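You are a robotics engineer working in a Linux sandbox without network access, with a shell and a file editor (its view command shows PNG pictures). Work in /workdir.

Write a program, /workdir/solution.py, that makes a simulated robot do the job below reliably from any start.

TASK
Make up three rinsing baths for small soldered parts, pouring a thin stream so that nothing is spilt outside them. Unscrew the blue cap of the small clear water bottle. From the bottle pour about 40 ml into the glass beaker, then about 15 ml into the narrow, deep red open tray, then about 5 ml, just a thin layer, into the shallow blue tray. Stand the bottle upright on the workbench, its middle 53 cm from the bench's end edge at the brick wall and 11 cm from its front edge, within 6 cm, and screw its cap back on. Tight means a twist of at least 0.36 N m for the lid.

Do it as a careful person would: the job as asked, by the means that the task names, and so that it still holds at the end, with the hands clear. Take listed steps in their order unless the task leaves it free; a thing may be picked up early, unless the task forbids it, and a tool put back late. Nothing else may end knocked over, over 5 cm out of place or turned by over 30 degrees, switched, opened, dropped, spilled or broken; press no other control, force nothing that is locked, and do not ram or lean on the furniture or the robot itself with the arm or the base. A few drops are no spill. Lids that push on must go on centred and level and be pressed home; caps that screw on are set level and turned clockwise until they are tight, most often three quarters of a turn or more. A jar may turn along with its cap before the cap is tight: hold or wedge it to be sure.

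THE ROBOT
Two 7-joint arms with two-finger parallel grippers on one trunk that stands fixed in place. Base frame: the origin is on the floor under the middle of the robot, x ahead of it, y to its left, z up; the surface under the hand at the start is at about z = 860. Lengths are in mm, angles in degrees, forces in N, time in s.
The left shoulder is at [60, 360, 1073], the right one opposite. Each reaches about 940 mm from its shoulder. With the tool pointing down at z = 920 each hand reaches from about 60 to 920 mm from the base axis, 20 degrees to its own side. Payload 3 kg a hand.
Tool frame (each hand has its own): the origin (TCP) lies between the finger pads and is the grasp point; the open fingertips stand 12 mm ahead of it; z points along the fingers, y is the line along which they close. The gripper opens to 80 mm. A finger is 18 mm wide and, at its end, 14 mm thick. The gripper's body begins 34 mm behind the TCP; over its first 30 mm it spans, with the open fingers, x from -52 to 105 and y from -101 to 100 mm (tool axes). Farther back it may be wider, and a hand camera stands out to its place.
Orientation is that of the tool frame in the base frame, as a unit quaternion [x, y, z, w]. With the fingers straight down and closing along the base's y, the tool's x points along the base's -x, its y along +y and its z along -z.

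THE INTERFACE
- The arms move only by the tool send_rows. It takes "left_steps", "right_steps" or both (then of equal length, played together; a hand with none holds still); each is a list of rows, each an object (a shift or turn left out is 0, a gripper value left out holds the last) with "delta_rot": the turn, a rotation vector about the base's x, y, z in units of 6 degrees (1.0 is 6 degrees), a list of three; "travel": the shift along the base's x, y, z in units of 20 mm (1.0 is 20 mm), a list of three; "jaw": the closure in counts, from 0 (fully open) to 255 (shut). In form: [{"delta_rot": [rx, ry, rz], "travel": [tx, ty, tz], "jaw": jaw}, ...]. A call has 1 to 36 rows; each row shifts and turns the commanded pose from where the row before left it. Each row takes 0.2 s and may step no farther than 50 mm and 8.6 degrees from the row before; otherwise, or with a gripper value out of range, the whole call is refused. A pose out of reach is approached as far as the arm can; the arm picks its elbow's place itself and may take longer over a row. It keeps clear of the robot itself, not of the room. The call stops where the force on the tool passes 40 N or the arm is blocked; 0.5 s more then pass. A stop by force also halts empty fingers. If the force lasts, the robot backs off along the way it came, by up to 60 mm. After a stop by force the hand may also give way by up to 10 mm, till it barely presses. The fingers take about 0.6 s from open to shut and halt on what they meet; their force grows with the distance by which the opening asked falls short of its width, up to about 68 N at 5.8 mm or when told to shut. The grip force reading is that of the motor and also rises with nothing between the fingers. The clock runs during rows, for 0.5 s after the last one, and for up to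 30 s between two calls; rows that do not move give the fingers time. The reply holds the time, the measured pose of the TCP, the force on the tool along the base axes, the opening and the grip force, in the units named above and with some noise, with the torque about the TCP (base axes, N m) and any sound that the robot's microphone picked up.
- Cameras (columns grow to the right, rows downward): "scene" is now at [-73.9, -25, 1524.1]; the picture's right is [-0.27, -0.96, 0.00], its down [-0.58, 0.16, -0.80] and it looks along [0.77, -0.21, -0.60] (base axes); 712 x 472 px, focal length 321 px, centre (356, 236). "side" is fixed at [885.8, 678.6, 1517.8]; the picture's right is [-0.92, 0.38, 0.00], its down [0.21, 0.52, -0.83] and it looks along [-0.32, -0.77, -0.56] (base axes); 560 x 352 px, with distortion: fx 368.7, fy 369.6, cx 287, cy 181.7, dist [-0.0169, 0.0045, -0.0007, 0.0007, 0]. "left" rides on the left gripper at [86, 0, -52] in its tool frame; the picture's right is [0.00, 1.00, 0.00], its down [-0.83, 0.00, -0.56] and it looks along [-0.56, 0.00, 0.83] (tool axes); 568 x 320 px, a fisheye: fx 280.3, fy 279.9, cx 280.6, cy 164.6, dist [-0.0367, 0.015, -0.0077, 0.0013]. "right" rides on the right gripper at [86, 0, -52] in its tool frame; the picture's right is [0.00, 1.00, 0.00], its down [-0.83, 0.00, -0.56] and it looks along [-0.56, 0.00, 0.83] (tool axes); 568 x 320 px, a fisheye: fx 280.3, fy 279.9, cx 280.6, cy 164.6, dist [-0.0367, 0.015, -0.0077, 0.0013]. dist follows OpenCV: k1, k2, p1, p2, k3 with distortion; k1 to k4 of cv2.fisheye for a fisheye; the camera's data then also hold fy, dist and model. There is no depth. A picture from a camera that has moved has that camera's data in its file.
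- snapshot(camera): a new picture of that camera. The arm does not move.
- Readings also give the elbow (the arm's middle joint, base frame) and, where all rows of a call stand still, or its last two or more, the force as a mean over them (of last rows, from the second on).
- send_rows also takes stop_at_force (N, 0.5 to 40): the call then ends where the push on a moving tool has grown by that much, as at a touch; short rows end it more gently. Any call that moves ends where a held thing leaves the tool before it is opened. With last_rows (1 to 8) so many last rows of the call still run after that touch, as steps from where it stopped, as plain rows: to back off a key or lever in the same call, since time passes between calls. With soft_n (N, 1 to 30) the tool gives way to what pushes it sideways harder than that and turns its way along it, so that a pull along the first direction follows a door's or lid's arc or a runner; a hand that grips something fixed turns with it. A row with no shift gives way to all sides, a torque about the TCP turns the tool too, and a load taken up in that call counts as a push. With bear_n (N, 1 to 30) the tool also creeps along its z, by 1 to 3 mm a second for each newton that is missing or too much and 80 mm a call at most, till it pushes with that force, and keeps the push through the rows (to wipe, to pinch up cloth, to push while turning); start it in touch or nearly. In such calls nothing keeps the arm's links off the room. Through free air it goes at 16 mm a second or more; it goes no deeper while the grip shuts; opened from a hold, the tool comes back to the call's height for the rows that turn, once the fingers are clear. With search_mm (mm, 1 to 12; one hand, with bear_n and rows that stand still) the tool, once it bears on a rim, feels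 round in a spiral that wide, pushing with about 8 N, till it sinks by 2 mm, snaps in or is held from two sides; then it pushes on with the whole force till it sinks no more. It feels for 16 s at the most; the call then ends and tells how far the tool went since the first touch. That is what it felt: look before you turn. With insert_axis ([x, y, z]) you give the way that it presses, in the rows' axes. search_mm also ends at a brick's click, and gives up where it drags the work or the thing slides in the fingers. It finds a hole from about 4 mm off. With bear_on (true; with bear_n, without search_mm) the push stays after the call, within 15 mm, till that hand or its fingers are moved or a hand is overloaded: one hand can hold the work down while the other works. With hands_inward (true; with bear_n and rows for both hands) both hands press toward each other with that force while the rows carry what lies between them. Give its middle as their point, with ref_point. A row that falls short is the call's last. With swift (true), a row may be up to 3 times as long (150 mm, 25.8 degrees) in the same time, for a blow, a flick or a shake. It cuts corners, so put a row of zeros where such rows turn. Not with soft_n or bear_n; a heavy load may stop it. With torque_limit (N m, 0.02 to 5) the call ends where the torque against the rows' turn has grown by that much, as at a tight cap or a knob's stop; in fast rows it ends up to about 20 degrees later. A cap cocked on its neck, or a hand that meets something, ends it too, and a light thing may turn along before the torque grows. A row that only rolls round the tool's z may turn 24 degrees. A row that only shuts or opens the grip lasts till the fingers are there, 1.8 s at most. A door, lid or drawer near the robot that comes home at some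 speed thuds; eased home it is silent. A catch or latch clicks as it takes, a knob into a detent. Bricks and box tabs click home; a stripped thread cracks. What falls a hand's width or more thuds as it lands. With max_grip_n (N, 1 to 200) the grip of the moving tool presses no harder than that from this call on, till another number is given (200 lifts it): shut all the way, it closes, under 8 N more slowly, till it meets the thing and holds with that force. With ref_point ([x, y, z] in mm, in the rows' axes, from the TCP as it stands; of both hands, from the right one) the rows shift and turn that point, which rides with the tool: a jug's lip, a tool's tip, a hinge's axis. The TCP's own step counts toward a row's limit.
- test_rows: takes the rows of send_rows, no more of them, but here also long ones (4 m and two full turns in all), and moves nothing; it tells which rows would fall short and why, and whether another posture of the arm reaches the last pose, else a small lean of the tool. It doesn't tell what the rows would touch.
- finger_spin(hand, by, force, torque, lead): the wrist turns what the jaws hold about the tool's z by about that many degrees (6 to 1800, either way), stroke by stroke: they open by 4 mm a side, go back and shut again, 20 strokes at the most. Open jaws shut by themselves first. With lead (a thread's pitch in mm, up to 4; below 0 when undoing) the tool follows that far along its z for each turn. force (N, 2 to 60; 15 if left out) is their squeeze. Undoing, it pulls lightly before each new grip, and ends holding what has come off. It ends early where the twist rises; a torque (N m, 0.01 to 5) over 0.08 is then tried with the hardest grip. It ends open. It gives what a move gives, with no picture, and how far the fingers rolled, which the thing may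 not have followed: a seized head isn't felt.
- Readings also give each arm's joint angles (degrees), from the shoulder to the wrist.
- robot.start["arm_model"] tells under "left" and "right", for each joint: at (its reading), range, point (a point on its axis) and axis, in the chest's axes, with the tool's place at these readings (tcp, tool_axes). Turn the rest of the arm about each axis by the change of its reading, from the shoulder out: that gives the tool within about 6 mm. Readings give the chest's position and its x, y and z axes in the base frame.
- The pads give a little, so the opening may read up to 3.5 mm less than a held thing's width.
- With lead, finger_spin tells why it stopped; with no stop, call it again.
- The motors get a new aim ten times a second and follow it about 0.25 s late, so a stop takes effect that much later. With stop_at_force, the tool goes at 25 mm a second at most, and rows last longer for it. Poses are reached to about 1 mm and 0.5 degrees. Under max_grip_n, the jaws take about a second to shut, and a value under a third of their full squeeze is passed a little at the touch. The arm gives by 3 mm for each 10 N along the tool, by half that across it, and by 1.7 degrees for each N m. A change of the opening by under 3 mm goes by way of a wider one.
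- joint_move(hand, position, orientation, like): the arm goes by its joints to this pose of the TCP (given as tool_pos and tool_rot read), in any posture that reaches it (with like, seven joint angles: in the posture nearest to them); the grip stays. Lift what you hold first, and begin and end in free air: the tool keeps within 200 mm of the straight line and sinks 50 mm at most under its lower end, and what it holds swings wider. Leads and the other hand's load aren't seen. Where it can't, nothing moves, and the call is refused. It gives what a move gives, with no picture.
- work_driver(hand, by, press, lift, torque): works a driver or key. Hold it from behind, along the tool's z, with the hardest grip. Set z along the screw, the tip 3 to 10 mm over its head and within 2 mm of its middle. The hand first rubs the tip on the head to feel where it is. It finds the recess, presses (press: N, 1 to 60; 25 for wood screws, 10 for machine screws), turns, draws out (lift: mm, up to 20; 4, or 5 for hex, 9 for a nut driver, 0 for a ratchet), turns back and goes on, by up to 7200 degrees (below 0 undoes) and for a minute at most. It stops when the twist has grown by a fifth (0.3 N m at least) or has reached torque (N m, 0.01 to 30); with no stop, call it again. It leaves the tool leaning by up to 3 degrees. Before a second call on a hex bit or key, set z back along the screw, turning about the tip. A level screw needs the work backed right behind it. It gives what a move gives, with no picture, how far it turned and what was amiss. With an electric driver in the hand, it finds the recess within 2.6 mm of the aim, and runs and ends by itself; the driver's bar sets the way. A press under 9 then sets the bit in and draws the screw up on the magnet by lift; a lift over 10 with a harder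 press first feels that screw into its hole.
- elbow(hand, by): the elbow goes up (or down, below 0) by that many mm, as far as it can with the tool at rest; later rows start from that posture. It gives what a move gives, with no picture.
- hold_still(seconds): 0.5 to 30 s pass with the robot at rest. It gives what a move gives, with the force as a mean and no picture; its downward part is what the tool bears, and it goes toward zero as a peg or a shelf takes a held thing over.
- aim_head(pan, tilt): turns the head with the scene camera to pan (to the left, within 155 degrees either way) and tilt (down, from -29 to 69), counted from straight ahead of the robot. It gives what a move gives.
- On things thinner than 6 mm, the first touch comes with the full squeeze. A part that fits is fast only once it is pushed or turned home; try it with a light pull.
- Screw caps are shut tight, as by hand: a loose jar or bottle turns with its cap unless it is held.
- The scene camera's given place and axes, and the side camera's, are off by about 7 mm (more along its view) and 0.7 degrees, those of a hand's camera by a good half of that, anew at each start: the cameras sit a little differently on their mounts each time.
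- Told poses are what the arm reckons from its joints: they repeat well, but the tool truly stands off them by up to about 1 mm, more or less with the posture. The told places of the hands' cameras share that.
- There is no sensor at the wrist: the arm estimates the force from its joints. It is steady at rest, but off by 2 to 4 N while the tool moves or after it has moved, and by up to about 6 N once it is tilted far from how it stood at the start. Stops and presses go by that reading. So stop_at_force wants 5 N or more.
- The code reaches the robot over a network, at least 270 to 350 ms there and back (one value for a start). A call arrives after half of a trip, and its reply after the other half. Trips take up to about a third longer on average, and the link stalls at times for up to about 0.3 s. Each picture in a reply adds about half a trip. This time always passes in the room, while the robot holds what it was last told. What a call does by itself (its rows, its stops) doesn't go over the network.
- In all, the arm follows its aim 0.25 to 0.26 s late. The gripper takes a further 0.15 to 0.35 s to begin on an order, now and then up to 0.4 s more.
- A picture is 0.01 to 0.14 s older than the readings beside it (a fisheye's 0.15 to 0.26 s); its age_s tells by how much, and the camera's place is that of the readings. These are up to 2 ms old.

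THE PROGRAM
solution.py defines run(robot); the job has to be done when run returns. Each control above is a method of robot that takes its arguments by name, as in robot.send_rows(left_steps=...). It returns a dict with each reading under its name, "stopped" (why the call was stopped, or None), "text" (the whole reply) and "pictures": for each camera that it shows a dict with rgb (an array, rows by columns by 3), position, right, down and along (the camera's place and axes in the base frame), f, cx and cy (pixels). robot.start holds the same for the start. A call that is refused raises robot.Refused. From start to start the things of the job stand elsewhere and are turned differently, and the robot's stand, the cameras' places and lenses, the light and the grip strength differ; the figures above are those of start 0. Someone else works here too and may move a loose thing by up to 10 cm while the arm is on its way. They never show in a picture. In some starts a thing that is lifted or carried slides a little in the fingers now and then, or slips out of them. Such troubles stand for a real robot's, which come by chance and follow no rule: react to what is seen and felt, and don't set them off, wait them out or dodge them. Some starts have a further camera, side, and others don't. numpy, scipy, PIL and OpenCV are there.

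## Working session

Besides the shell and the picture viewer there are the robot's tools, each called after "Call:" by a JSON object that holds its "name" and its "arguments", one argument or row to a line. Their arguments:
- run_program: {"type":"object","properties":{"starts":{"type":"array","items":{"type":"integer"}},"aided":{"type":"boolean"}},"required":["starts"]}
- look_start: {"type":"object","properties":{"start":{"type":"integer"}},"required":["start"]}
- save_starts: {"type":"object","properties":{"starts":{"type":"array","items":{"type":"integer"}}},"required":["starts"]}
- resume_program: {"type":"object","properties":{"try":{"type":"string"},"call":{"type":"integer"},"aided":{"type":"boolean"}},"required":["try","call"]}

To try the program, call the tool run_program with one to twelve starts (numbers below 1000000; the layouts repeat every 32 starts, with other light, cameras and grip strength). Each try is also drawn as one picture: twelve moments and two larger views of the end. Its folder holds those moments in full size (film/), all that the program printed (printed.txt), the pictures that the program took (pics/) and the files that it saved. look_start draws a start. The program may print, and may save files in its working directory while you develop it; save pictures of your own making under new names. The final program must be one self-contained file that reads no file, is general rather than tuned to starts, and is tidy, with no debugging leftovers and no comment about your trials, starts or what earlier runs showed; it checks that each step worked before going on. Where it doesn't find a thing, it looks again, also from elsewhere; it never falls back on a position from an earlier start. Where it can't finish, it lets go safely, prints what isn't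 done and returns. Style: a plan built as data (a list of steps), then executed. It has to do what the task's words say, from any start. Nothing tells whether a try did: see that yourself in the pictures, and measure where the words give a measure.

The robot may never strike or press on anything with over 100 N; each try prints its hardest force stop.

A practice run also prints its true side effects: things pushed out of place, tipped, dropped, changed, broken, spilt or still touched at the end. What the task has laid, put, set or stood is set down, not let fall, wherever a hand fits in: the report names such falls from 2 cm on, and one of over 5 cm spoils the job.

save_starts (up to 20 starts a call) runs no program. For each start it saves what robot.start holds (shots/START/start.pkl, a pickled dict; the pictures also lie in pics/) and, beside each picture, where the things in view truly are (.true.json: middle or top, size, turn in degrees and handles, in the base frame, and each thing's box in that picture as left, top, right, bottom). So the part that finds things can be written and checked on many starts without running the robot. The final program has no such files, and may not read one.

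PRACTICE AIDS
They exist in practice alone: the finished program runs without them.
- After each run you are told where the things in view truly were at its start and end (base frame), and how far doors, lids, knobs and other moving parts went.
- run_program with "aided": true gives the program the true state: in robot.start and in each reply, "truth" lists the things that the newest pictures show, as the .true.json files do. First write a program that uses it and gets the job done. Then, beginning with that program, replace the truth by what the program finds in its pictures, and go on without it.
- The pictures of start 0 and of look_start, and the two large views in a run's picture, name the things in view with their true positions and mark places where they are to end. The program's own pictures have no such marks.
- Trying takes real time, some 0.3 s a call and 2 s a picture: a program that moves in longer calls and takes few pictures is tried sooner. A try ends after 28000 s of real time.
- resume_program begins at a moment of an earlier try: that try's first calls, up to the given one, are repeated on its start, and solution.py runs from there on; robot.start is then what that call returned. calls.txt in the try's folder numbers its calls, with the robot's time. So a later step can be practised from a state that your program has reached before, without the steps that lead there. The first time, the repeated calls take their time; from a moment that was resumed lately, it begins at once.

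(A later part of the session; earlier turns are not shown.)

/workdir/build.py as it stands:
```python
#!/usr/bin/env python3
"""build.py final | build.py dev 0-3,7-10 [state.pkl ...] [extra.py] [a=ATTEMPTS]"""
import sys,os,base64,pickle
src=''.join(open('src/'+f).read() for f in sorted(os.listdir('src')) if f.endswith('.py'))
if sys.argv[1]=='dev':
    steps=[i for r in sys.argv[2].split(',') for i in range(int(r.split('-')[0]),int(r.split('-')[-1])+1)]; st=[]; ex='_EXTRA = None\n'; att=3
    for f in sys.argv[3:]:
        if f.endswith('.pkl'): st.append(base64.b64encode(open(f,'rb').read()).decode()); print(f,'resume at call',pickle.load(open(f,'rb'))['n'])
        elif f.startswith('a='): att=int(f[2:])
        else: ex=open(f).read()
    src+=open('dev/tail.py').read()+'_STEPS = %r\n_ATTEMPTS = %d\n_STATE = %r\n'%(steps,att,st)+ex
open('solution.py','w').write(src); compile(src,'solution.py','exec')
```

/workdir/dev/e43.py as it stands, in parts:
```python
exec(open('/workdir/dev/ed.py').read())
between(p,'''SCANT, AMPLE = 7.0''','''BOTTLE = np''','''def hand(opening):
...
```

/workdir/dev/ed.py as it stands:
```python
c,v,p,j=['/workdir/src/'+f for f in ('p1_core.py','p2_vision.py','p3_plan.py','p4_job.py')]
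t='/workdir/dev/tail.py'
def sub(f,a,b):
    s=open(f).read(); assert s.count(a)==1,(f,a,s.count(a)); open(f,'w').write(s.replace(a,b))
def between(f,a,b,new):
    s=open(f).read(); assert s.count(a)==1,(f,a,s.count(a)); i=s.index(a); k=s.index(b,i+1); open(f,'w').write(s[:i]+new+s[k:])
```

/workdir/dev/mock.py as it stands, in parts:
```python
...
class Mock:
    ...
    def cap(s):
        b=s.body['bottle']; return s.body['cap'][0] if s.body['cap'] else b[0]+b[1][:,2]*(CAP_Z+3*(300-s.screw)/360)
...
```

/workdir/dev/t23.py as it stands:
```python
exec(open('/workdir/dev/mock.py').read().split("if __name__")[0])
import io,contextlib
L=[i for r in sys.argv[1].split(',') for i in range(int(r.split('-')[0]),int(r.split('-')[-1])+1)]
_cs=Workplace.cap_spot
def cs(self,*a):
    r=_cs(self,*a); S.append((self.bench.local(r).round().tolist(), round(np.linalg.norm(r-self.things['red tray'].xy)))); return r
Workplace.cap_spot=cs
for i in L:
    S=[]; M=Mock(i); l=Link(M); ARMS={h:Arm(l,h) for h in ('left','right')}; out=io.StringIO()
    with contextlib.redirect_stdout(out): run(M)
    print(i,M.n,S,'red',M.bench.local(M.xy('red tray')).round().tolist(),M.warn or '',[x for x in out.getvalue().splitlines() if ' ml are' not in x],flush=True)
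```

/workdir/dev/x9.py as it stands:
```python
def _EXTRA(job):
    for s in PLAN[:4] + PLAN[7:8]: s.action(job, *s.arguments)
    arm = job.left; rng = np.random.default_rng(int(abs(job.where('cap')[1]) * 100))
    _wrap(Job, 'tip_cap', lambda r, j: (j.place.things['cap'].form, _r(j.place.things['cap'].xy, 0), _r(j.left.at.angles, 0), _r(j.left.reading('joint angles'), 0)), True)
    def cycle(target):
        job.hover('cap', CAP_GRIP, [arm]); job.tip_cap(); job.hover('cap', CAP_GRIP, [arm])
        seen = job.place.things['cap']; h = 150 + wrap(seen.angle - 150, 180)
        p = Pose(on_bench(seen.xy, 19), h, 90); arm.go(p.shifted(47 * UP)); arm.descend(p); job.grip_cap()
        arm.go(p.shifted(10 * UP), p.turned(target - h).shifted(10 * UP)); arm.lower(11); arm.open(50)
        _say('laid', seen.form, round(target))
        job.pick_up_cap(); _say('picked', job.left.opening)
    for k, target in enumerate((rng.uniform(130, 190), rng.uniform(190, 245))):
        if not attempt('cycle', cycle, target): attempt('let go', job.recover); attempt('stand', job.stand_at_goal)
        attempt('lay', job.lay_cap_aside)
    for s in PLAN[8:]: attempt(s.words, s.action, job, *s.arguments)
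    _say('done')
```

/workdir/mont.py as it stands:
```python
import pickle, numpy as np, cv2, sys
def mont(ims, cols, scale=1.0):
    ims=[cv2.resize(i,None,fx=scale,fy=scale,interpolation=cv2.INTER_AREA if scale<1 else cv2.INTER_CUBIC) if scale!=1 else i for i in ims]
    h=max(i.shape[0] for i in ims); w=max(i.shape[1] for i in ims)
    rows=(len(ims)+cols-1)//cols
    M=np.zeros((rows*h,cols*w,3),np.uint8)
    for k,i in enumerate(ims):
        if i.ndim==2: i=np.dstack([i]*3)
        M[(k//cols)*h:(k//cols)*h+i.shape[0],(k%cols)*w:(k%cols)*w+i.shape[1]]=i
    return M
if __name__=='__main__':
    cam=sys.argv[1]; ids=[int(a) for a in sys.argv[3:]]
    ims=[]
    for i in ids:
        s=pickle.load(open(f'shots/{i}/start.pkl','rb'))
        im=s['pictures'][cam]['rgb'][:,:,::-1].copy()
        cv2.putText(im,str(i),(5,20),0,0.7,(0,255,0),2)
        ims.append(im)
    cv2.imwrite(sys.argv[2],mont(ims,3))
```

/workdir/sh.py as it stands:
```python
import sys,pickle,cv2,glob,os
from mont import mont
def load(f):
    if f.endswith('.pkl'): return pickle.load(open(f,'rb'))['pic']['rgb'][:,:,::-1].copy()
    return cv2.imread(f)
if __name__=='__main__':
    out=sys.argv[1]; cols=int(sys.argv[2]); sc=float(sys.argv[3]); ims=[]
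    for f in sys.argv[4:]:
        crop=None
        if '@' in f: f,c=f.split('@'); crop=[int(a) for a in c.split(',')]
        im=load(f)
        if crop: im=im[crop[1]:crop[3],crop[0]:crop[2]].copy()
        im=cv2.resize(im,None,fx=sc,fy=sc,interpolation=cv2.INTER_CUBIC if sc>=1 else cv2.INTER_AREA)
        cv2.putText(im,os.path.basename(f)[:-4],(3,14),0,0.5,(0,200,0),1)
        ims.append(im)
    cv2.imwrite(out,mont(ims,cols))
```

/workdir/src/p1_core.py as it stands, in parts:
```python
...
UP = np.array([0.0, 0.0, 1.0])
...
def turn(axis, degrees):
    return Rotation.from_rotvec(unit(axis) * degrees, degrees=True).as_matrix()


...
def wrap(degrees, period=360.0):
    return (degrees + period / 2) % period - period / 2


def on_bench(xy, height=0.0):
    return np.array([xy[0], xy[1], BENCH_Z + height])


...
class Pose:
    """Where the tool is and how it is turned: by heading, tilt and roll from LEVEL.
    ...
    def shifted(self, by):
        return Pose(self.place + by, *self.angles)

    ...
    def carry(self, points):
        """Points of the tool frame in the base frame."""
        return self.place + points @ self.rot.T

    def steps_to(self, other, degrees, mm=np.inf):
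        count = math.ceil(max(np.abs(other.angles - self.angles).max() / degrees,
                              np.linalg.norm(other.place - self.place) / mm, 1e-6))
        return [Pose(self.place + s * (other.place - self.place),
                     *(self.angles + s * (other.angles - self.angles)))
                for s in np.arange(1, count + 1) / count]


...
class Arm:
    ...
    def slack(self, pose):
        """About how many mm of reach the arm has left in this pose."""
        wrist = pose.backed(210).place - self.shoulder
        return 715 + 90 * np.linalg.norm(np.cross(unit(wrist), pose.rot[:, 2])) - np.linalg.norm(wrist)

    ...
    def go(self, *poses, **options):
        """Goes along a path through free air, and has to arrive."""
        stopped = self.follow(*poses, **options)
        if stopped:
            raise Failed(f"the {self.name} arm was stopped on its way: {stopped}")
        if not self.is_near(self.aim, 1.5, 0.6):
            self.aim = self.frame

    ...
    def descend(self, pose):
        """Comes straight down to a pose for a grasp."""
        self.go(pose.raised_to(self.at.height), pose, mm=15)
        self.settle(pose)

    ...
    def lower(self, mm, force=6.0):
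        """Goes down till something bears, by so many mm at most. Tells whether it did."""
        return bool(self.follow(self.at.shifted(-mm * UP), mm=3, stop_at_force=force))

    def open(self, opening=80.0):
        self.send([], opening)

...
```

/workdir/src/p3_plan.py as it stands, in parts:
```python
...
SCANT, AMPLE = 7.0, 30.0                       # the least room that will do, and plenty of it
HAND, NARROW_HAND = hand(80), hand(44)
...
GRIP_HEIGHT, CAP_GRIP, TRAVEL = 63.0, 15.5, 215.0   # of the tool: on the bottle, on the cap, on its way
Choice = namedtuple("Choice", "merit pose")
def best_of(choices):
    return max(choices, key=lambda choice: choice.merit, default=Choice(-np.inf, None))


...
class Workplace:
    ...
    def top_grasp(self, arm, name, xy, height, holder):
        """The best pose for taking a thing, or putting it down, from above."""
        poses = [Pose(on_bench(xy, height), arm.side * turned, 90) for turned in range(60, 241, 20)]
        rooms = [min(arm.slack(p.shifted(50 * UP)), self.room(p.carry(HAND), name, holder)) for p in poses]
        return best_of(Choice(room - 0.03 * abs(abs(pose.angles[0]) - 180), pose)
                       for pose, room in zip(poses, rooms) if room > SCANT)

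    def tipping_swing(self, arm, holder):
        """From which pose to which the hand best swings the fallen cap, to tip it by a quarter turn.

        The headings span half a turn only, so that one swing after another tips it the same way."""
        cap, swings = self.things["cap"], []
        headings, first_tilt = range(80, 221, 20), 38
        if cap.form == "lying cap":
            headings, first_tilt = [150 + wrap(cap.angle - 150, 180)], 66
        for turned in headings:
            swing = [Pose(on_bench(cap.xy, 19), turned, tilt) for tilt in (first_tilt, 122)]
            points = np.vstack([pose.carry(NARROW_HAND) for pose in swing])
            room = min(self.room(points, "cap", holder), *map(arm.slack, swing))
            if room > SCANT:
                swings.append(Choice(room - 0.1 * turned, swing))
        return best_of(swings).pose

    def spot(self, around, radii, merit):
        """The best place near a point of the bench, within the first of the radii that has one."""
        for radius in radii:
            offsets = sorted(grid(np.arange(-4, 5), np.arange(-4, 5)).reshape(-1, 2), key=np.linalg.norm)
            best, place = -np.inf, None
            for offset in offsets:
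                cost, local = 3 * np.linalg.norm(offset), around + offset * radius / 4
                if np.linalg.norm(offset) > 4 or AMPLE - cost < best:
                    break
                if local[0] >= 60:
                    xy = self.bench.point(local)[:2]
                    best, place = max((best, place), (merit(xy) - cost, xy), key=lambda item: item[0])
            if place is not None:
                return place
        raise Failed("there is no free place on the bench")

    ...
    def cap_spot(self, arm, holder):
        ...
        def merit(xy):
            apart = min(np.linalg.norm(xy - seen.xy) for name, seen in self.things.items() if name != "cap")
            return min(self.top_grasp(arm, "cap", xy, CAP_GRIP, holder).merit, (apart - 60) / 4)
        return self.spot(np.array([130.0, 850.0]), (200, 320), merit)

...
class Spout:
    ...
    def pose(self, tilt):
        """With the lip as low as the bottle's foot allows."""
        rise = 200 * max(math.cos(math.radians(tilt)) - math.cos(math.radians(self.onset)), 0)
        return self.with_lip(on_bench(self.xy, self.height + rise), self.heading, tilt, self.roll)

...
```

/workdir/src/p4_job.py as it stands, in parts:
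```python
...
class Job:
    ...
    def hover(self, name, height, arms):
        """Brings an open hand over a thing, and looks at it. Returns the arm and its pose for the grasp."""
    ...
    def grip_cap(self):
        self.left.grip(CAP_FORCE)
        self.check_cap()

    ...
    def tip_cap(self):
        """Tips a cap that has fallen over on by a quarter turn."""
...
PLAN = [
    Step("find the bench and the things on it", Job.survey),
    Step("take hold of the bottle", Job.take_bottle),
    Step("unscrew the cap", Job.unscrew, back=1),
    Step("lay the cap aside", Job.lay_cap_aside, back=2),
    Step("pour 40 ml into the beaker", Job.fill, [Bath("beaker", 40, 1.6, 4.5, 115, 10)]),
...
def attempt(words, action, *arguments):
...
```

Call:
{"name": "run_program", "arguments": {
  "starts": [78,83,70,57]
}}

```text
start 78: the program ran to its end; ended at 481 s after 206 calls; force stops 0; side effects: none; picture: runs/042_start78/film.png
truly, at the start (base frame, mm): water bottle middle [666.0, -201.0, 934.0], turned 169.0 degrees; lab beaker middle [767.0, -130.0, 907.0], turned -122.0 degrees; small red tray middle [768.0, 254.0, 870.0], turned -14.0 degrees; blue load tray middle [777.0, 0.0, 864.0], turned -91.0 degrees; workbench right end top [780.0, -220.0, 860.0], turned -90.0 degrees; lid middle [666.0, -201.0, 1003.0], turned 169.0 degrees; vice jaw middle [545.0, -420.0, 930.0], slid to 0.0 (shut 0.0, open 80.0); vice screw bar middle [470.0, -420.0, 906.0], turned to 0.0 degrees (shut 0.0, open 200.0)
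truly, at the end (base frame, mm): water bottle middle [659.0, -14.0, 934.0], turned -176.0 degrees; lab beaker middle [767.0, -130.0, 907.0], turned -122.0 degrees; small red tray middle [768.0, 254.0, 870.0], turned -14.0 degrees; blue load tray middle [777.0, 0.0, 864.0], turned -91.0 degrees; workbench right end top [780.0, -220.0, 860.0], turned -90.0 degrees; vice jaw middle [545.0, -420.0, 930.0], slid to 0.0 (shut 0.0, open 80.0); vice screw bar middle [470.0, -420.0, 906.0], turned to 0.0 degrees (shut 0.0, open 200.0)
truly, parts that move: vice jaw slides from 0 (shut) to 80 (open) mm: 0 at the start, 0 to 0 on the way, 0 at the end; vice screw bar turns from 0 (shut) to 200 (open) degrees: 0 at the start, 0 to 0 on the way, 0 at the end; crane boom turns from 0 (shut) to 360 (open) degrees: -0 at the start, -0 to -0 on the way, -0 at the end; parts scale tare button slides from 0 (shut) to 2 (open) mm: -0 at the start, -0 to -0 on the way, -0 at the end; test button slides from 0 (shut) to 3 (open) mm: -0 at the start, -0 to -0 on the way, -0 at the end; hook down button slides from 0 (shut) to 3 (open) mm: -0 at the start, -0 to -0 on the way, -0 at the end; hook up button slides from 0 (shut) to 3 (open) mm: -0 at the start, -0 to -0 on the way, -0 at the end; speed dial turns from -60 (shut) to 60 (open) degrees: -0 at the start, -0 to -0 on the way, -0 at the end
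56|127   tip_cap ('cap', [666.0, 405.0], [100.0, 122.0, 0.0], [-39.0, 25.0, 30.0, 113.0, 27.0, 49.0, -110.0])
67|152 laid lying cap 170
80|180   tip_cap ('lying cap', [660.0, 380.0], [170.0, 122.0, 0.0], [-26.0, 17.0, 26.0, 136.0, 14.0, -2.0, -28.0])
91|208   tip_cap ('upturned cap', [658.0, 380.0], [120.0, 122.0, 0.0], [-46.0, 21.0, 41.0, 124.0, 32.0, 31.0, -95.0])
102|235   tip_cap ('lying cap', [660.0, 373.0], [119.0, 122.0, 0.0], [-40.0, 20.0, 35.0, 124.0, 36.0, 32.0, -98.0])
108|248 picked 28.6
125|289   tip_cap ('cap', [669.0, 407.0], [100.0, 122.0, 0.0], [-46.0, 27.0, 37.0, 113.0, 22.0, 48.0, -107.0])
135|311 laid upturned cap 226
148|341   tip_cap ('upturned cap', [668.0, 424.0], [100.0, 122.0, 0.0], [-46.0, 27.0, 36.0, 112.0, 22.0, 49.0, -108.0])
159|370   tip_cap ('lying cap', [668.0, 416.0], [101.0, 122.0, 0.0], [-45.0, 27.0, 35.0, 113.0, 23.0, 48.0, -108.0])
165|382 picked 28.5
206|480 done

start 83: the program ran to its end; ended at 297 s after 136 calls; force stops 0; side effects: water bottle is still touched; picture: runs/042_start83/film.png
truly, at the start (base frame, mm): water bottle middle [679.0, -237.0, 934.0], turned 126.0 degrees; lab beaker middle [754.0, -397.0, 907.0], turned 150.0 degrees; small red tray middle [686.0, 194.0, 870.0], turned 65.0 degrees; blue load tray middle [678.0, -129.0, 864.0], turned 84.0 degrees; workbench right end top [780.0, -220.0, 860.0], turned -90.0 degrees; lid middle [679.0, -237.0, 1003.0], turned 126.0 degrees; vice jaw middle [545.0, -420.0, 930.0], slid to 0.0 (shut 0.0, open 80.0); vice screw bar middle [470.0, -420.0, 906.0], turned to 0.0 degrees (shut 0.0, open 200.0)
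truly, at the end (base frame, mm): water bottle middle [428.0, 460.0, 1154.0], turned -4.0 degrees; lab beaker middle [754.0, -397.0, 907.0], turned 150.0 degrees; small red tray middle [686.0, 194.0, 870.0], turned 65.0 degrees; blue load tray middle [678.0, -129.0, 864.0], turned 84.0 degrees; workbench right end top [780.0, -220.0, 860.0], turned -90.0 degrees; vice jaw middle [545.0, -420.0, 930.0], slid to 0.0 (shut 0.0, open 80.0); vice screw bar middle [470.0, -420.0, 906.0], turned to 0.0 degrees (shut 0.0, open 200.0)
truly, parts that move: vice jaw slides from 0 (shut) to 80 (open) mm: 0 at the start, 0 to 0 on the way, 0 at the end; vice screw bar turns from 0 (shut) to 200 (open) degrees: 0 at the start, 0 to 0 on the way, 0 at the end; crane boom turns from 0 (shut) to 360 (open) degrees: -0 at the start, -0 to -0 on the way, -0 at the end; parts scale tare button slides from 0 (shut) to 2 (open) mm: -0 at the start, -0 to -0 on the way, -0 at the end; test button slides from 0 (shut) to 3 (open) mm: -0 at the start, -0 to -0 on the way, -0 at the end; hook down button slides from 0 (shut) to 3 (open) mm: -0 at the start, -0 to -0 on the way, -0 at the end; crane hook turns from -100 (shut) to 100 (open) degrees: -0 at the start, -0 to -0 on the way, -0 at the end; hook up button slides from 0 (shut) to 3 (open) mm: -0 at the start, -0 to -0 on the way, -0 at the end
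18|39   fetch (array([657.79914797, -13.17269535]),)
63|142   tip_cap ('cap', [763.0, 358.0], [80.0, 122.0, 0.0], [-33.0, 49.0, 37.0, 79.0, 4.0, 68.0, -107.0])
74|170 laid lying cap 188
Could not cycle: the left arm was stopped on its way: it fell short.
Could not cycle: the left arm was stopped on its way: it fell short.
Could not set the cap on the bottle: the left arm was stopped on its way: it fell short.
Could not screw the cap tight: the cap is not between the fingers.
136|296 done

start 70: the program ran to its end; ended at 284 s after 127 calls; force stops 0; side effects: water bottle is still touched; picture: runs/042_start70/film.png
truly, at the start (base frame, mm): water bottle middle [748.0, -1.0, 934.0], turned 144.0 degrees; lab beaker middle [777.0, -210.0, 907.0], turned 21.0 degrees; small red tray middle [764.0, 340.0, 870.0], turned -106.0 degrees; blue load tray middle [855.0, -8.0, 864.0], turned -58.0 degrees; workbench right end top [830.0, -170.0, 860.0], turned -90.0 degrees; vice jaw middle [594.0, -370.0, 930.0], slid to 0.0 (shut 0.0, open 80.0); vice screw bar middle [520.0, -370.0, 906.0], turned to 0.0 degrees (shut 0.0, open 200.0); lid middle [748.0, -1.0, 1003.0], turned 144.0 degrees
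truly, at the end (base frame, mm): water bottle middle [430.0, 462.0, 1154.0], turned 14.0 degrees; lab beaker middle [777.0, -210.0, 907.0], turned 21.0 degrees; small red tray middle [764.0, 340.0, 870.0], turned -106.0 degrees; blue load tray middle [855.0, -8.0, 864.0], turned -58.0 degrees; workbench right end top [830.0, -170.0, 860.0], turned -90.0 degrees; vice screw bar middle [520.0, -370.0, 906.0], turned to 0.0 degrees (shut 0.0, open 200.0); vice jaw middle [594.0, -370.0, 930.0], slid to 0.0 (shut 0.0, open 80.0)
truly, parts that move: vice jaw slides from 0 (shut) to 80 (open) mm: 0 at the start, 0 to 0 on the way, 0 at the end; vice screw bar turns from 0 (shut) to 200 (open) degrees: 0 at the start, 0 to 0 on the way, 0 at the end; crane boom turns from 0 (shut) to 360 (open) degrees: -0 at the start, -0 to -0 on the way, -0 at the end; parts scale tare button slides from 0 (shut) to 2 (open) mm: -0 at the start, -0 to -0 on the way, -0 at the end; test button slides from 0 (shut) to 3 (open) mm: -0 at the start, -0 to -0 on the way, -0 at the end; hook down button slides from 0 (shut) to 3 (open) mm: -0 at the start, -0 to -0 on the way, -0 at the end; hook up button slides from 0 (shut) to 3 (open) mm: -0 at the start, -0 to -0 on the way, -0 at the end; speed dial turns from -60 (shut) to 60 (open) degrees: -0 at the start, -0 to -0 on the way, -0 at the end
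60|135   tip_cap ('cap', [819.0, 501.0], [100.0, 122.0, 0.0], [-33.0, 58.0, 28.0, 58.0, 10.0, 70.0, -100.0])
70|159 laid lying cap 153
Could not cycle: there is no room to turn the fallen cap over.
Could not cycle: there is no room to turn the fallen cap over.
Could not set the cap on the bottle: there is no room to turn the fallen cap over.
Could not screw the cap tight: the cap is not between the fingers.
127|283 done

start 57: the program ran to its end; ended at 477 s after 212 calls; force stops 0; side effects: none; picture: runs/042_start57/film.png
truly, at the start (base frame, mm): water bottle middle [811.0, 1.0, 934.0], turned 101.0 degrees; lab beaker middle [748.0, -301.0, 907.0], turned -135.0 degrees; small red tray middle [791.0, 175.0, 870.0], turned 125.0 degrees; blue load tray middle [824.0, -90.0, 864.0], turned 68.0 degrees; workbench right end top [780.0, -220.0, 860.0], turned -90.0 degrees; vice jaw middle [544.0, -420.0, 930.0], slid to 0.0 (shut 0.0, open 80.0); vice screw bar middle [470.0, -420.0, 906.0], turned to 0.0 degrees (shut 0.0, open 200.0); lid middle [811.0, 1.0, 1003.0], turned 101.0 degrees
truly, at the end (base frame, mm): water bottle middle [697.0, -14.0, 934.0], turned 101.0 degrees; lab beaker middle [748.0, -301.0, 907.0], turned -135.0 degrees; small red tray middle [791.0, 175.0, 870.0], turned 125.0 degrees; blue load tray middle [824.0, -90.0, 864.0], turned 68.0 degrees; workbench right end top [780.0, -220.0, 860.0], turned -90.0 degrees; vice jaw middle [544.0, -420.0, 930.0], slid to 0.0 (shut 0.0, open 80.0); vice screw bar middle [470.0, -420.0, 906.0], turned to 0.0 degrees (shut 0.0, open 200.0)
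truly, parts that move: vice jaw slides from 0 (shut) to 80 (open) mm: 0 at the start, 0 to 0 on the way, 0 at the end; vice screw bar turns from 0 (shut) to 200 (open) degrees: 0 at the start, 0 to 0 on the way, 0 at the end; crane boom turns from 0 (shut) to 360 (open) degrees: -0 at the start, -0 to -0 on the way, -0 at the end; parts scale tare button slides from 0 (shut) to 2 (open) mm: -0 at the start, -0 to -0 on the way, -0 at the end; test button slides from 0 (shut) to 3 (open) mm: -0 at the start, -0 to -0 on the way, -0 at the end; hook down button slides from 0 (shut) to 3 (open) mm: -0 at the start, -0 to -0 on the way, -0 at the end; crane hook turns from -100 (shut) to 100 (open) degrees: -0 at the start, -0 to -0 on the way, -0 at the end; hook up button slides from 0 (shut) to 3 (open) mm: -0 at the start, -0 to -0 on the way, -0 at the end
76|154   tip_cap ('cap', [716.0, 356.0], [80.0, 122.0, 0.0], [-31.0, 37.0, 30.0, 94.0, 15.0, 63.0, -114.0])
86|174 laid upturned cap 188
96|201   tip_cap ('upturned cap', [720.0, 370.0], [80.0, 122.0, 0.0], [-45.0, 44.0, 47.0, 93.0, -0.0, 62.0, -106.0])
109|233   tip_cap ('lying cap', [726.0, 358.0], [79.0, 122.0, 0.0], [-37.0, 41.0, 37.0, 91.0, 8.0, 63.0, -110.0])
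115|247 picked 28.5
132|288   tip_cap ('cap', [718.0, 357.0], [80.0, 122.0, 0.0], [-37.0, 40.0, 37.0, 94.0, 10.0, 62.0, -111.0])
142|309 laid upturned cap 211
152|336   tip_cap ('upturned cap', [718.0, 375.0], [80.0, 122.0, 0.0], [-49.0, 47.0, 51.0, 94.0, -4.0, 62.0, -104.0])
163|365   tip_cap ('lying cap', [718.0, 367.0], [79.0, 122.0, 0.0], [-38.0, 40.0, 36.0, 93.0, 9.0, 63.0, -112.0])
171|383 picked 28.5
212|476 done
```

```bash
cd /workdir && cat > dev/e44.py <<'EOF'
exec(open('/workdir/dev/ed.py').read())
between(p,'''        cap, swings = self.things["cap"], []''','''    def spot(self''','''        cap, swings = self.things["cap"], []
        place, along = on_bench(cap.xy, 19), 150 + wrap(cap.angle - 150, 180)
        for turned in range(80, 221, 20):
            start = Pose(place, along, 90) if cap.form == "lying cap" else Pose(place, turned, 122)
            swing = [start] + start.steps_to(Pose(place, turned, 38), 20)
            points = np.vstack([pose.carry(NARROW_HAND) for pose in swing])
            room = min(self.room(points, "cap", holder), *map(arm.slack, swing))
            if room > SCANT:
                swings.append(Choice(room - 0.2 * turned, swing))
        return best_of(swings).pose

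''')
sub(p,'"""From which pose to which the hand best swings the fallen cap, to tip it by a quarter turn.','"""The poses through which the hand best swings the fallen cap, to tip it by a quarter turn.')
sub(p,'''            return min(self.top_grasp(arm, "cap", xy, CAP_GRIP, holder).merit, (apart - 60) / 4)
''','''            slack = arm.slack(Pose(on_bench(xy), 0, 90))
            return min(self.top_grasp(arm, "cap", xy, CAP_GRIP, holder).merit, (apart - 60) / 4, slack / 4)
''')
EOF
python3 dev/e44.py && awk 'length>110' src/*.py;  (python3 dev/t23.py 0-15 > tmp1.txt &  python3 dev/t23.py 16-31 > tmp2.txt; wait); cat tmp1.txt tmp2.txt | cut -c1-110
python3 - <<'EOF'
s=open('/workdir/dev/x9.py').read()
s=s.replace("""    for s in PLAN[8:]: attempt(s.words, s.action, job, *s.arguments)
""","""    for s in PLAN[8:]:
        if not attempt(s.words, s.action, job, *s.arguments): return attempt('let go', job.recover)
""")
s=s.replace("job.hover('cap', CAP_GRIP, [arm]); job.tip_cap(); job.hover('cap', CAP_GRIP, [arm])","""job.hover('cap', CAP_GRIP, [arm]); sw = job.place.tipping_swing(arm, job.holder)
        arm.go(sw[0].shifted(50 * UP)); arm.descend(sw[0]); job.grip_cap(); e = Pose(sw[0].place, sw[0].angles[0], 50)
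        arm.go(sw[0].shifted(10 * UP), e.shifted(10 * UP), mm=8, degrees=6); arm.lower(10); arm.open(36); arm.open(50); job.hover('cap', CAP_GRIP, [arm])""")
open('/workdir/dev/x9.py','w').write(s)
EOF
python3 build.py dev 0-10 dev/x9.py
```

```text
0 203 [([130.0, 850.0], 181)] red [172.0, 674.0]  ['Done.']
1 188 [([80.0, 800.0], 152)] red [199.0, 895.0]  ['Done.']
2 177 [([80.0, 1000.0], 190)] red [141.0, 820.0]  ['Done.']
3 171 [([130.0, 1000.0], 207)] red [71.0, 802.0]  ['Done.']
4 193 [([80.0, 1000.0], 158)] red [164.0, 866.0]  ['Done.']
5 164 [([130.0, 900.0], 187)] red [199.0, 726.0]  ['Done.']
6 188 [([80.0, 1000.0], 166)] red [124.0, 840.0]  ['Done.']
7 158 [([130.0, 900.0], 199)] red [154.0, 702.0]  ['Done.']
8 158 [([130.0, 900.0], 213)] red [138.0, 687.0]  ['Done.']
9 193 [([130.0, 850.0], 178)] red [306.0, 822.0]  ['Done.']
10 164 [([80.0, 950.0], 182)] red [127.0, 774.0]  ['Done.']
11 188 [([80.0, 800.0], 181)] red [253.0, 852.0]  ['Done.']
12 188 [([80.0, 950.0], 176)] red [153.0, 790.0]  ['Done.']
13 188 [([130.0, 850.0], 184)] red [308.0, 802.0]  ['Done.']
14 199 [([80.0, 950.0], 176)] red [178.0, 804.0]  ['Done.']
15 199 [([80.0, 1000.0], 205)] red [80.0, 795.0]  ['Done.']
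16 199 [([130.0, 950.0], 179)] red [174.0, 777.0]  ['Done.']
17 153 [([130.0, 900.0], 199)] red [123.0, 701.0]  ['Done.']
18 155 [([130.0, 900.0], 202)] red [166.0, 701.0]  ['Done.']
19 166 [([130.0, 950.0], 209)] red [96.0, 744.0]  ['Done.']
20 182 [([80.0, 850.0], 200)] red [269.0, 785.0]  ['Done.']
21 188 [([80.0, 950.0], 179)] red [123.0, 776.0]  ['Done.']
22 182 [([130.0, 1050.0], 207)] red [138.0, 843.0]  ['Done.']
23 188 [([80.0, 850.0], 185)] red [265.0, 852.0]  ['Done.']
24 182 [([130.0, 1000.0], 211)] red [116.0, 789.0]  ['Done.']
25 210 [([130.0, 900.0], 189)] red [201.0, 725.0]  ['Done.']
26 164 [([130.0, 850.0], 181)] red [106.0, 671.0]  ['Done.']
27 199 [([130.0, 950.0], 193)] red [189.0, 766.0]  ['Done.']
28 193 [([80.0, 750.0], 165)] red [169.0, 889.0]  ['Done.']
29 164 [([80.0, 850.0], 181)] red [84.0, 669.0]  ['Done.']
30 175 [([130.0, 850.0], 208)] red [89.0, 646.0]  ['Done.']
31 177 [([130.0, 850.0], 206)] red [297.0, 729.0]  ['Done.']
```

Call:
{"name": "run_program", "arguments": {
  "starts": [83,70]
}}

```text
start 83: the program crashed; ended at 32 s after 15 calls; force stops 0; side effects: none; picture: runs/043_start83/film.png
truly, at the start (base frame, mm): water bottle middle [679.0, -237.0, 934.0], turned 126.0 degrees; lab beaker middle [754.0, -397.0, 907.0], turned 150.0 degrees; small red tray middle [686.0, 194.0, 870.0], turned 65.0 degrees; blue load tray middle [678.0, -129.0, 864.0], turned 84.0 degrees; workbench right end top [780.0, -220.0, 860.0], turned -90.0 degrees; lid middle [679.0, -237.0, 1003.0], turned 126.0 degrees; vice jaw middle [545.0, -420.0, 930.0], slid to 0.0 (shut 0.0, open 80.0); vice screw bar middle [470.0, -420.0, 906.0], turned to 0.0 degrees (shut 0.0, open 200.0)
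truly, at the end (base frame, mm): water bottle middle [679.0, -244.0, 934.0], turned 130.0 degrees; lab beaker middle [754.0, -397.0, 907.0], turned 150.0 degrees; small red tray middle [686.0, 194.0, 870.0], turned 65.0 degrees; blue load tray middle [678.0, -129.0, 864.0], turned 84.0 degrees; workbench right end top [780.0, -220.0, 860.0], turned -90.0 degrees; lid middle [679.0, -244.0, 1003.0], turned 130.0 degrees; vice jaw middle [545.0, -420.0, 930.0], slid to 0.0 (shut 0.0, open 80.0); parts scale tare button middle [879.0, -315.0, 879.0], slid to -0.0 (shut 0.0, open 2.0); vice screw bar middle [470.0, -420.0, 906.0], turned to 0.0 degrees (shut 0.0, open 200.0); test button middle [935.0, -122.0, 884.0], slid to -0.0 (shut 0.0, open 3.0); cell tester middle [915.0, -95.0, 871.0], turned -90.0 degrees; parts scale middle [965.0, -260.0, 869.0], turned -90.0 degrees; AA cell middle [1000.0, -140.0, 867.0], turned 9.0 degrees; AA cell middle [996.0, -114.0, 867.0], turned 4.0 degrees; brass wire coil middle [880.0, 44.0, 862.0], turned 130.0 degrees; AA cell middle [1000.0, -88.0, 867.0], turned -1.0 degrees
truly, parts that move: vice jaw slides from 0 (shut) to 80 (open) mm: 0 at the start, 0 to 0 on the way, 0 at the end; vice screw bar turns from 0 (shut) to 200 (open) degrees: 0 at the start, 0 to 0 on the way, 0 at the end; crane boom turns from 0 (shut) to 360 (open) degrees: -0 at the start, -0 to -0 on the way, -0 at the end; parts scale tare button slides from 0 (shut) to 2 (open) mm: -0 at the start, -0 to -0 on the way, -0 at the end; test button slides from 0 (shut) to 3 (open) mm: -0 at the start, -0 to -0 on the way, -0 at the end
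Traceback (most recent call last):
  File "solution.py", line 1828, in run
    if _EXTRA: return _EXTRA(job)
                      ~~~~~~^^^^^
  File "solution.py", line 1844, in _EXTRA
    for s in PLAN[:4] + PLAN[7:8]: s.action(job, *s.arguments)
                                   ~~~~~~~~^^^^^^^^^^^^^^^^^^^
  File "solution.py", line 1368, in take_bottle
    self.hold(self.right)
    ~~~~~~~~~^^^^^^^^^^^^
  File "solution.py", line 1226, in hold
    self.fetch(self.place.bottle_spot([arm], self.left))
    ~~~~~~~~~~^^^^^^^^^^^^^^^^^^^^^^^^^^^^^^^^^^^^^^^^^^
  File "solution.py", line 1778, in g
    r = f(*a, **k); (_say if loud else _log)('  ' + name, show(r, *a)); return r
  File "solution.py", line 1356, in fetch
    arm.go(arm.at.shifted(rise * UP), mm=20)
    ~~~~~~^^^^^^^^^^^^^^^^^^^^^^^^^^^^^^^^^^
  File "solution.py", line 271, in go
    raise Failed(f"the {self.name} arm was stopped on its way: {stopped}")
<run_path>.Failed: the right arm was stopped on its way: stopped in row 5 (right hand): the held thing left the tool; the commanded pose is now the measured one

start 70: the program ran to its end; ended at 484 s after 199 calls; force stops 0; side effects: none; picture: runs/043_start70/film.png
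truly, at the start (base frame, mm): water bottle middle [748.0, -1.0, 934.0], turned 144.0 degrees; lab beaker middle [777.0, -210.0, 907.0], turned 21.0 degrees; small red tray middle [764.0, 340.0, 870.0], turned -106.0 degrees; blue load tray middle [855.0, -8.0, 864.0], turned -58.0 degrees; workbench right end top [830.0, -170.0, 860.0], turned -90.0 degrees; vice jaw middle [594.0, -370.0, 930.0], slid to 0.0 (shut 0.0, open 80.0); vice screw bar middle [520.0, -370.0, 906.0], turned to 0.0 degrees (shut 0.0, open 200.0); lid middle [748.0, -1.0, 1003.0], turned 144.0 degrees
truly, at the end (base frame, mm): water bottle middle [709.0, 30.0, 934.0], turned 151.0 degrees; lab beaker middle [777.0, -210.0, 907.0], turned 21.0 degrees; small red tray middle [764.0, 340.0, 870.0], turned -106.0 degrees; blue load tray middle [855.0, -8.0, 864.0], turned -58.0 degrees; workbench right end top [830.0, -170.0, 860.0], turned -90.0 degrees; vice screw bar middle [520.0, -370.0, 906.0], turned to 0.0 degrees (shut 0.0, open 200.0); vice jaw middle [594.0, -370.0, 930.0], slid to 0.0 (shut 0.0, open 80.0)
truly, parts that move: vice jaw slides from 0 (shut) to 80 (open) mm: 0 at the start, 0 to 0 on the way, 0 at the end; vice screw bar turns from 0 (shut) to 200 (open) degrees: 0 at the start, 0 to 0 on the way, 0 at the end; crane boom turns from 0 (shut) to 360 (open) degrees: -0 at the start, -0 to -0 on the way, -0 at the end; parts scale tare button slides from 0 (shut) to 2 (open) mm: -0 at the start, -0 to -0 on the way, -0 at the end; test button slides from 0 (shut) to 3 (open) mm: -0 at the start, -0 to -0 on the way, -0 at the end; hook down button slides from 0 (shut) to 3 (open) mm: -0 at the start, -0 to -0 on the way, -0 at the end; hook up button slides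 from 0 (shut) to 3 (open) mm: -0 at the start, -0 to -0 on the way, -0 at the end; swing right button slides from 0 (shut) to 3 (open) mm: -0 at the start, -0 to -0 on the way, -0 at the end
67|153 laid lying cap 164
77|179   tip_cap ('lying cap', [714.0, 502.0], [80.0, 38.0, 0.0], [21.0, 32.0, -27.0, 107.0, -55.0, 47.0, -61.0])
88|210   tip_cap ('upturned cap', [715.0, 501.0], [80.0, 38.0, 0.0], [23.0, 33.0, -30.0, 106.0, -53.0, 46.0, -62.0])
99|239   tip_cap ('lying cap', [716.0, 508.0], [80.0, 38.0, 0.0], [15.0, 32.0, -21.0, 106.0, -58.0, 49.0, -60.0])
105|253 picked 28.5
129|314 laid lying cap 214
140|343   tip_cap ('lying cap', [715.0, 505.0], [80.0, 38.0, 0.0], [4.0, 30.0, -8.0, 105.0, -64.0, 53.0, -58.0])
150|372   tip_cap ('upturned cap', [718.0, 503.0], [80.0, 38.0, 0.0], [26.0, 35.0, -34.0, 106.0, -50.0, 44.0, -64.0])
161|402   tip_cap ('lying cap', [719.0, 509.0], [80.0, 38.0, 0.0], [14.0, 32.0, -20.0, 105.0, -58.0, 49.0, -61.0])
169|420 picked 29.4
Could not set the cap on the bottle: the cap has slid in the fingers.
```

```bash
cd /workdir && awk '$1>=162 && $1<=190' runs/043_start70/log.txt | grep -v "None)" | grep -v "tray'" | cut -c1-190; P=$(ls runs/043_start70/pics/*_left.png | tail -7); echo $P; python3 sh.py tmp_a.png 4 1.0 $(for f in $P; do echo $f@160,100,420,320; done)
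```

```text
 162  408.6 l 24  [719.0, 509.3, 925.5] F [1.8, 0.5, 2.4] M [-0.06, 0.26, 0.28] w 60.4 0.0 J [3.0, 32.0, -18.0, 96.0, 12.0, 53.0, -20.0]  
 163  408.6 snapshot left 
 163  408.6   find_thing ('cap', ([714.2, 499.4], -2, 0.7))
 164  412.6 l 10  [714.6, 499.9, 926.1] F [2.8, 1.7, 3.5] M [-0.16, 0.33, 0.17] w 60.4 0.1 J [3.0, 31.0, -17.0, 98.0, 11.0, 53.0, -19.0]  
 165  412.6 snapshot left 
 165  412.6   find_thing ('cap', ([714.0, 499.3], 1, 0.8))
 166  416.0 l 6  [714.4, 500.0, 875.5] F [3.4, 0.1, 1.9] M [-0.06, 0.47, 0.13] w 60.4 0.1 J [3.0, 36.0, -18.0, 99.0, 14.0, 48.0, -20.0]  
 167  418.0 l 1 {'max_grip_n': 55.0} [714.3, 499.9, 875.5] F [3.3, 0.4, 1.8] M [-0.11, 0.48, 0.1] w 28.7 52.6 J [3.0, 36.0, -18.0, 99.0, 14.0, 48.0, -20.0]  
 168  418.0 snapshot left 
 169  420.8 l 7  [714.4, 499.2, 1059.9] F [2.0, 0.3, 1.3] M [0.0, 0.25, 0.04] w 29.4 0.1 J [4.0, 23.0, -20.0, 90.0, 8.0, 69.0, -17.0]  
 169  420.8 picked 29.4
 170  423.3 l 6  [718.8, 503.1, 889.0] F [2.0, 1.0, 2.5] M [-0.12, 0.38, 0.15] w 28.5 51.2 J [4.0, 35.0, -18.0, 97.0, 14.0, 50.0, -20.0]  
 171  425.5 l 10 {'stop_at_force': 6.0} [718.9, 503.2, 881.3] F [1.4, 0.4, 2.4] M [0.01, 0.25, 0.21] w 28.5 51.6 J [3.0, 36.0, -18.0, 97.0, 14.0, 49.0, -20.0] stopped in row 7 (left hand): t
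 172  427.7 l 5  [718.5, 503.3, 951.4] F [1.9, 0.9, 2.8] M [-0.14, 0.2, 0.04] w 49.5 0.2 J [4.0, 30.0, -19.0, 96.0, 11.0, 56.0, -19.0]  
 173  427.7 snapshot left 
 173  427.7   find_thing ('cap', ([716.8, 501.5], -1, 0.8))
 174  432.9 l 16  [429.2, 460.1, 1230.2] F [2.9, 0.7, 0.5] M [-0.11, 0.42, 0.05] w 49.5 0.1 J [10.0, -34.0, -19.0, 126.0, -10.0, 87.0, -95.0]  
 175  432.9 snapshot right 
 175  432.9   find_ring ([710.5, 31.1, 991.4], [67.41, 0.79, 1.67])
 176  438.1 l 18  [717.0, 501.5, 926.5] F [1.1, 0.0, 0.4] M [0.0, 0.18, 0.27] w 59.5 0.1 J [3.0, 31.0, -17.0, 98.0, 12.0, 53.0, -19.0]  
 177  438.1 snapshot left 
 177  438.1   find_thing ('cap', ([716.6, 501.7], 1, 0.8))
 178  441.4 l 6  [716.1, 502.5, 876.0] F [0.8, -0.2, 3.0] M [0.08, 0.13, 0.1] w 59.5 0.0 J [2.0, 36.0, -16.0, 98.0, 13.0, 48.0, -20.0]  
 179  442.4 l 1  [715.9, 501.2, 876.0] F [1.6, 0.4, 4.7] M [-0.06, 0.26, 0.13] w 59.5 0.0 J [2.0, 36.0, -16.0, 99.0, 12.0, 47.0, -20.0]  
 180  443.5 l 1  [717.1, 501.2, 875.0] F [1.1, 0.4, 3.3] M [-0.12, 0.26, 0.17] w 59.5 0.1 J [2.0, 36.0, -16.0, 98.0, 12.0, 47.0, -20.0]  
 181  445.7 l 1 {'max_grip_n': 55.0} [717.1, 501.4, 875.1] F [1.6, 0.7, 2.9] M [-0.19, 0.3, 0.09] w 28.7 51.2 J [2.0, 36.0, -16.0, 98.0, 12.0, 47.0, -20.0]  
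 182  445.7 snapshot left 
 183  448.6 l 7  [717.1, 501.8, 1059.7] F [2.4, 0.9, 1.9] M [-0.07, 0.23, -0.05] w 28.5 51.5 J [3.0, 23.0, -18.0, 89.0, 7.0, 68.0, -16.0]  
 184  452.3 l 14  [711.1, 32.4, 1055.1] F [2.2, 0.9, 2.9] M [-0.2, 0.34, 0.08] w 28.4 49.0 J [34.0, 35.0, -10.0, 70.0, 6.0, 75.0, 67.0]  
 185  452.3 snapshot left 
 186  455.1 hold_still  
 187  459.7 l 17  [718.9, 502.8, 889.7] F [2.9, 0.5, 2.7] M [-0.14, 0.41, 0.16] w 28.4 49.7 J [1.0, 35.0, -15.0, 98.0, 11.0, 49.0, -18.0]  
 188  462.1 l 10 {'stop_at_force': 6.0} [719.1, 503.6, 877.2] F [2.4, 1.7, 3.7] M [-0.34, 0.45, 0.21] w 28.4 49.4 J [0.0, 36.0, -14.0, 98.0, 11.0, 48.0, -19.0] stopped in row 8 (left hand): 
 189  464.4 l 5  [718.1, 503.3, 947.0] F [2.3, -0.6, 1.2] M [0.08, 0.31, 0.12] w 50.4 0.1 J [1.0, 30.0, -15.0, 96.0, 9.0, 55.0, -18.0]  
 190  464.4 snapshot left 
 190  464.4   find_thing ('cap', ([718.9, 502.2], -2, 0.8))
runs/043_start70/pics/204_left.png runs/043_start70/pics/207_left.png runs/043_start70/pics/212_left.png runs/043_start70/pics/217_left.png runs/043_start70/pics/222_left.png runs/043_start70/pics/225_left.png runs/043_start70/pics/231_left.png
```

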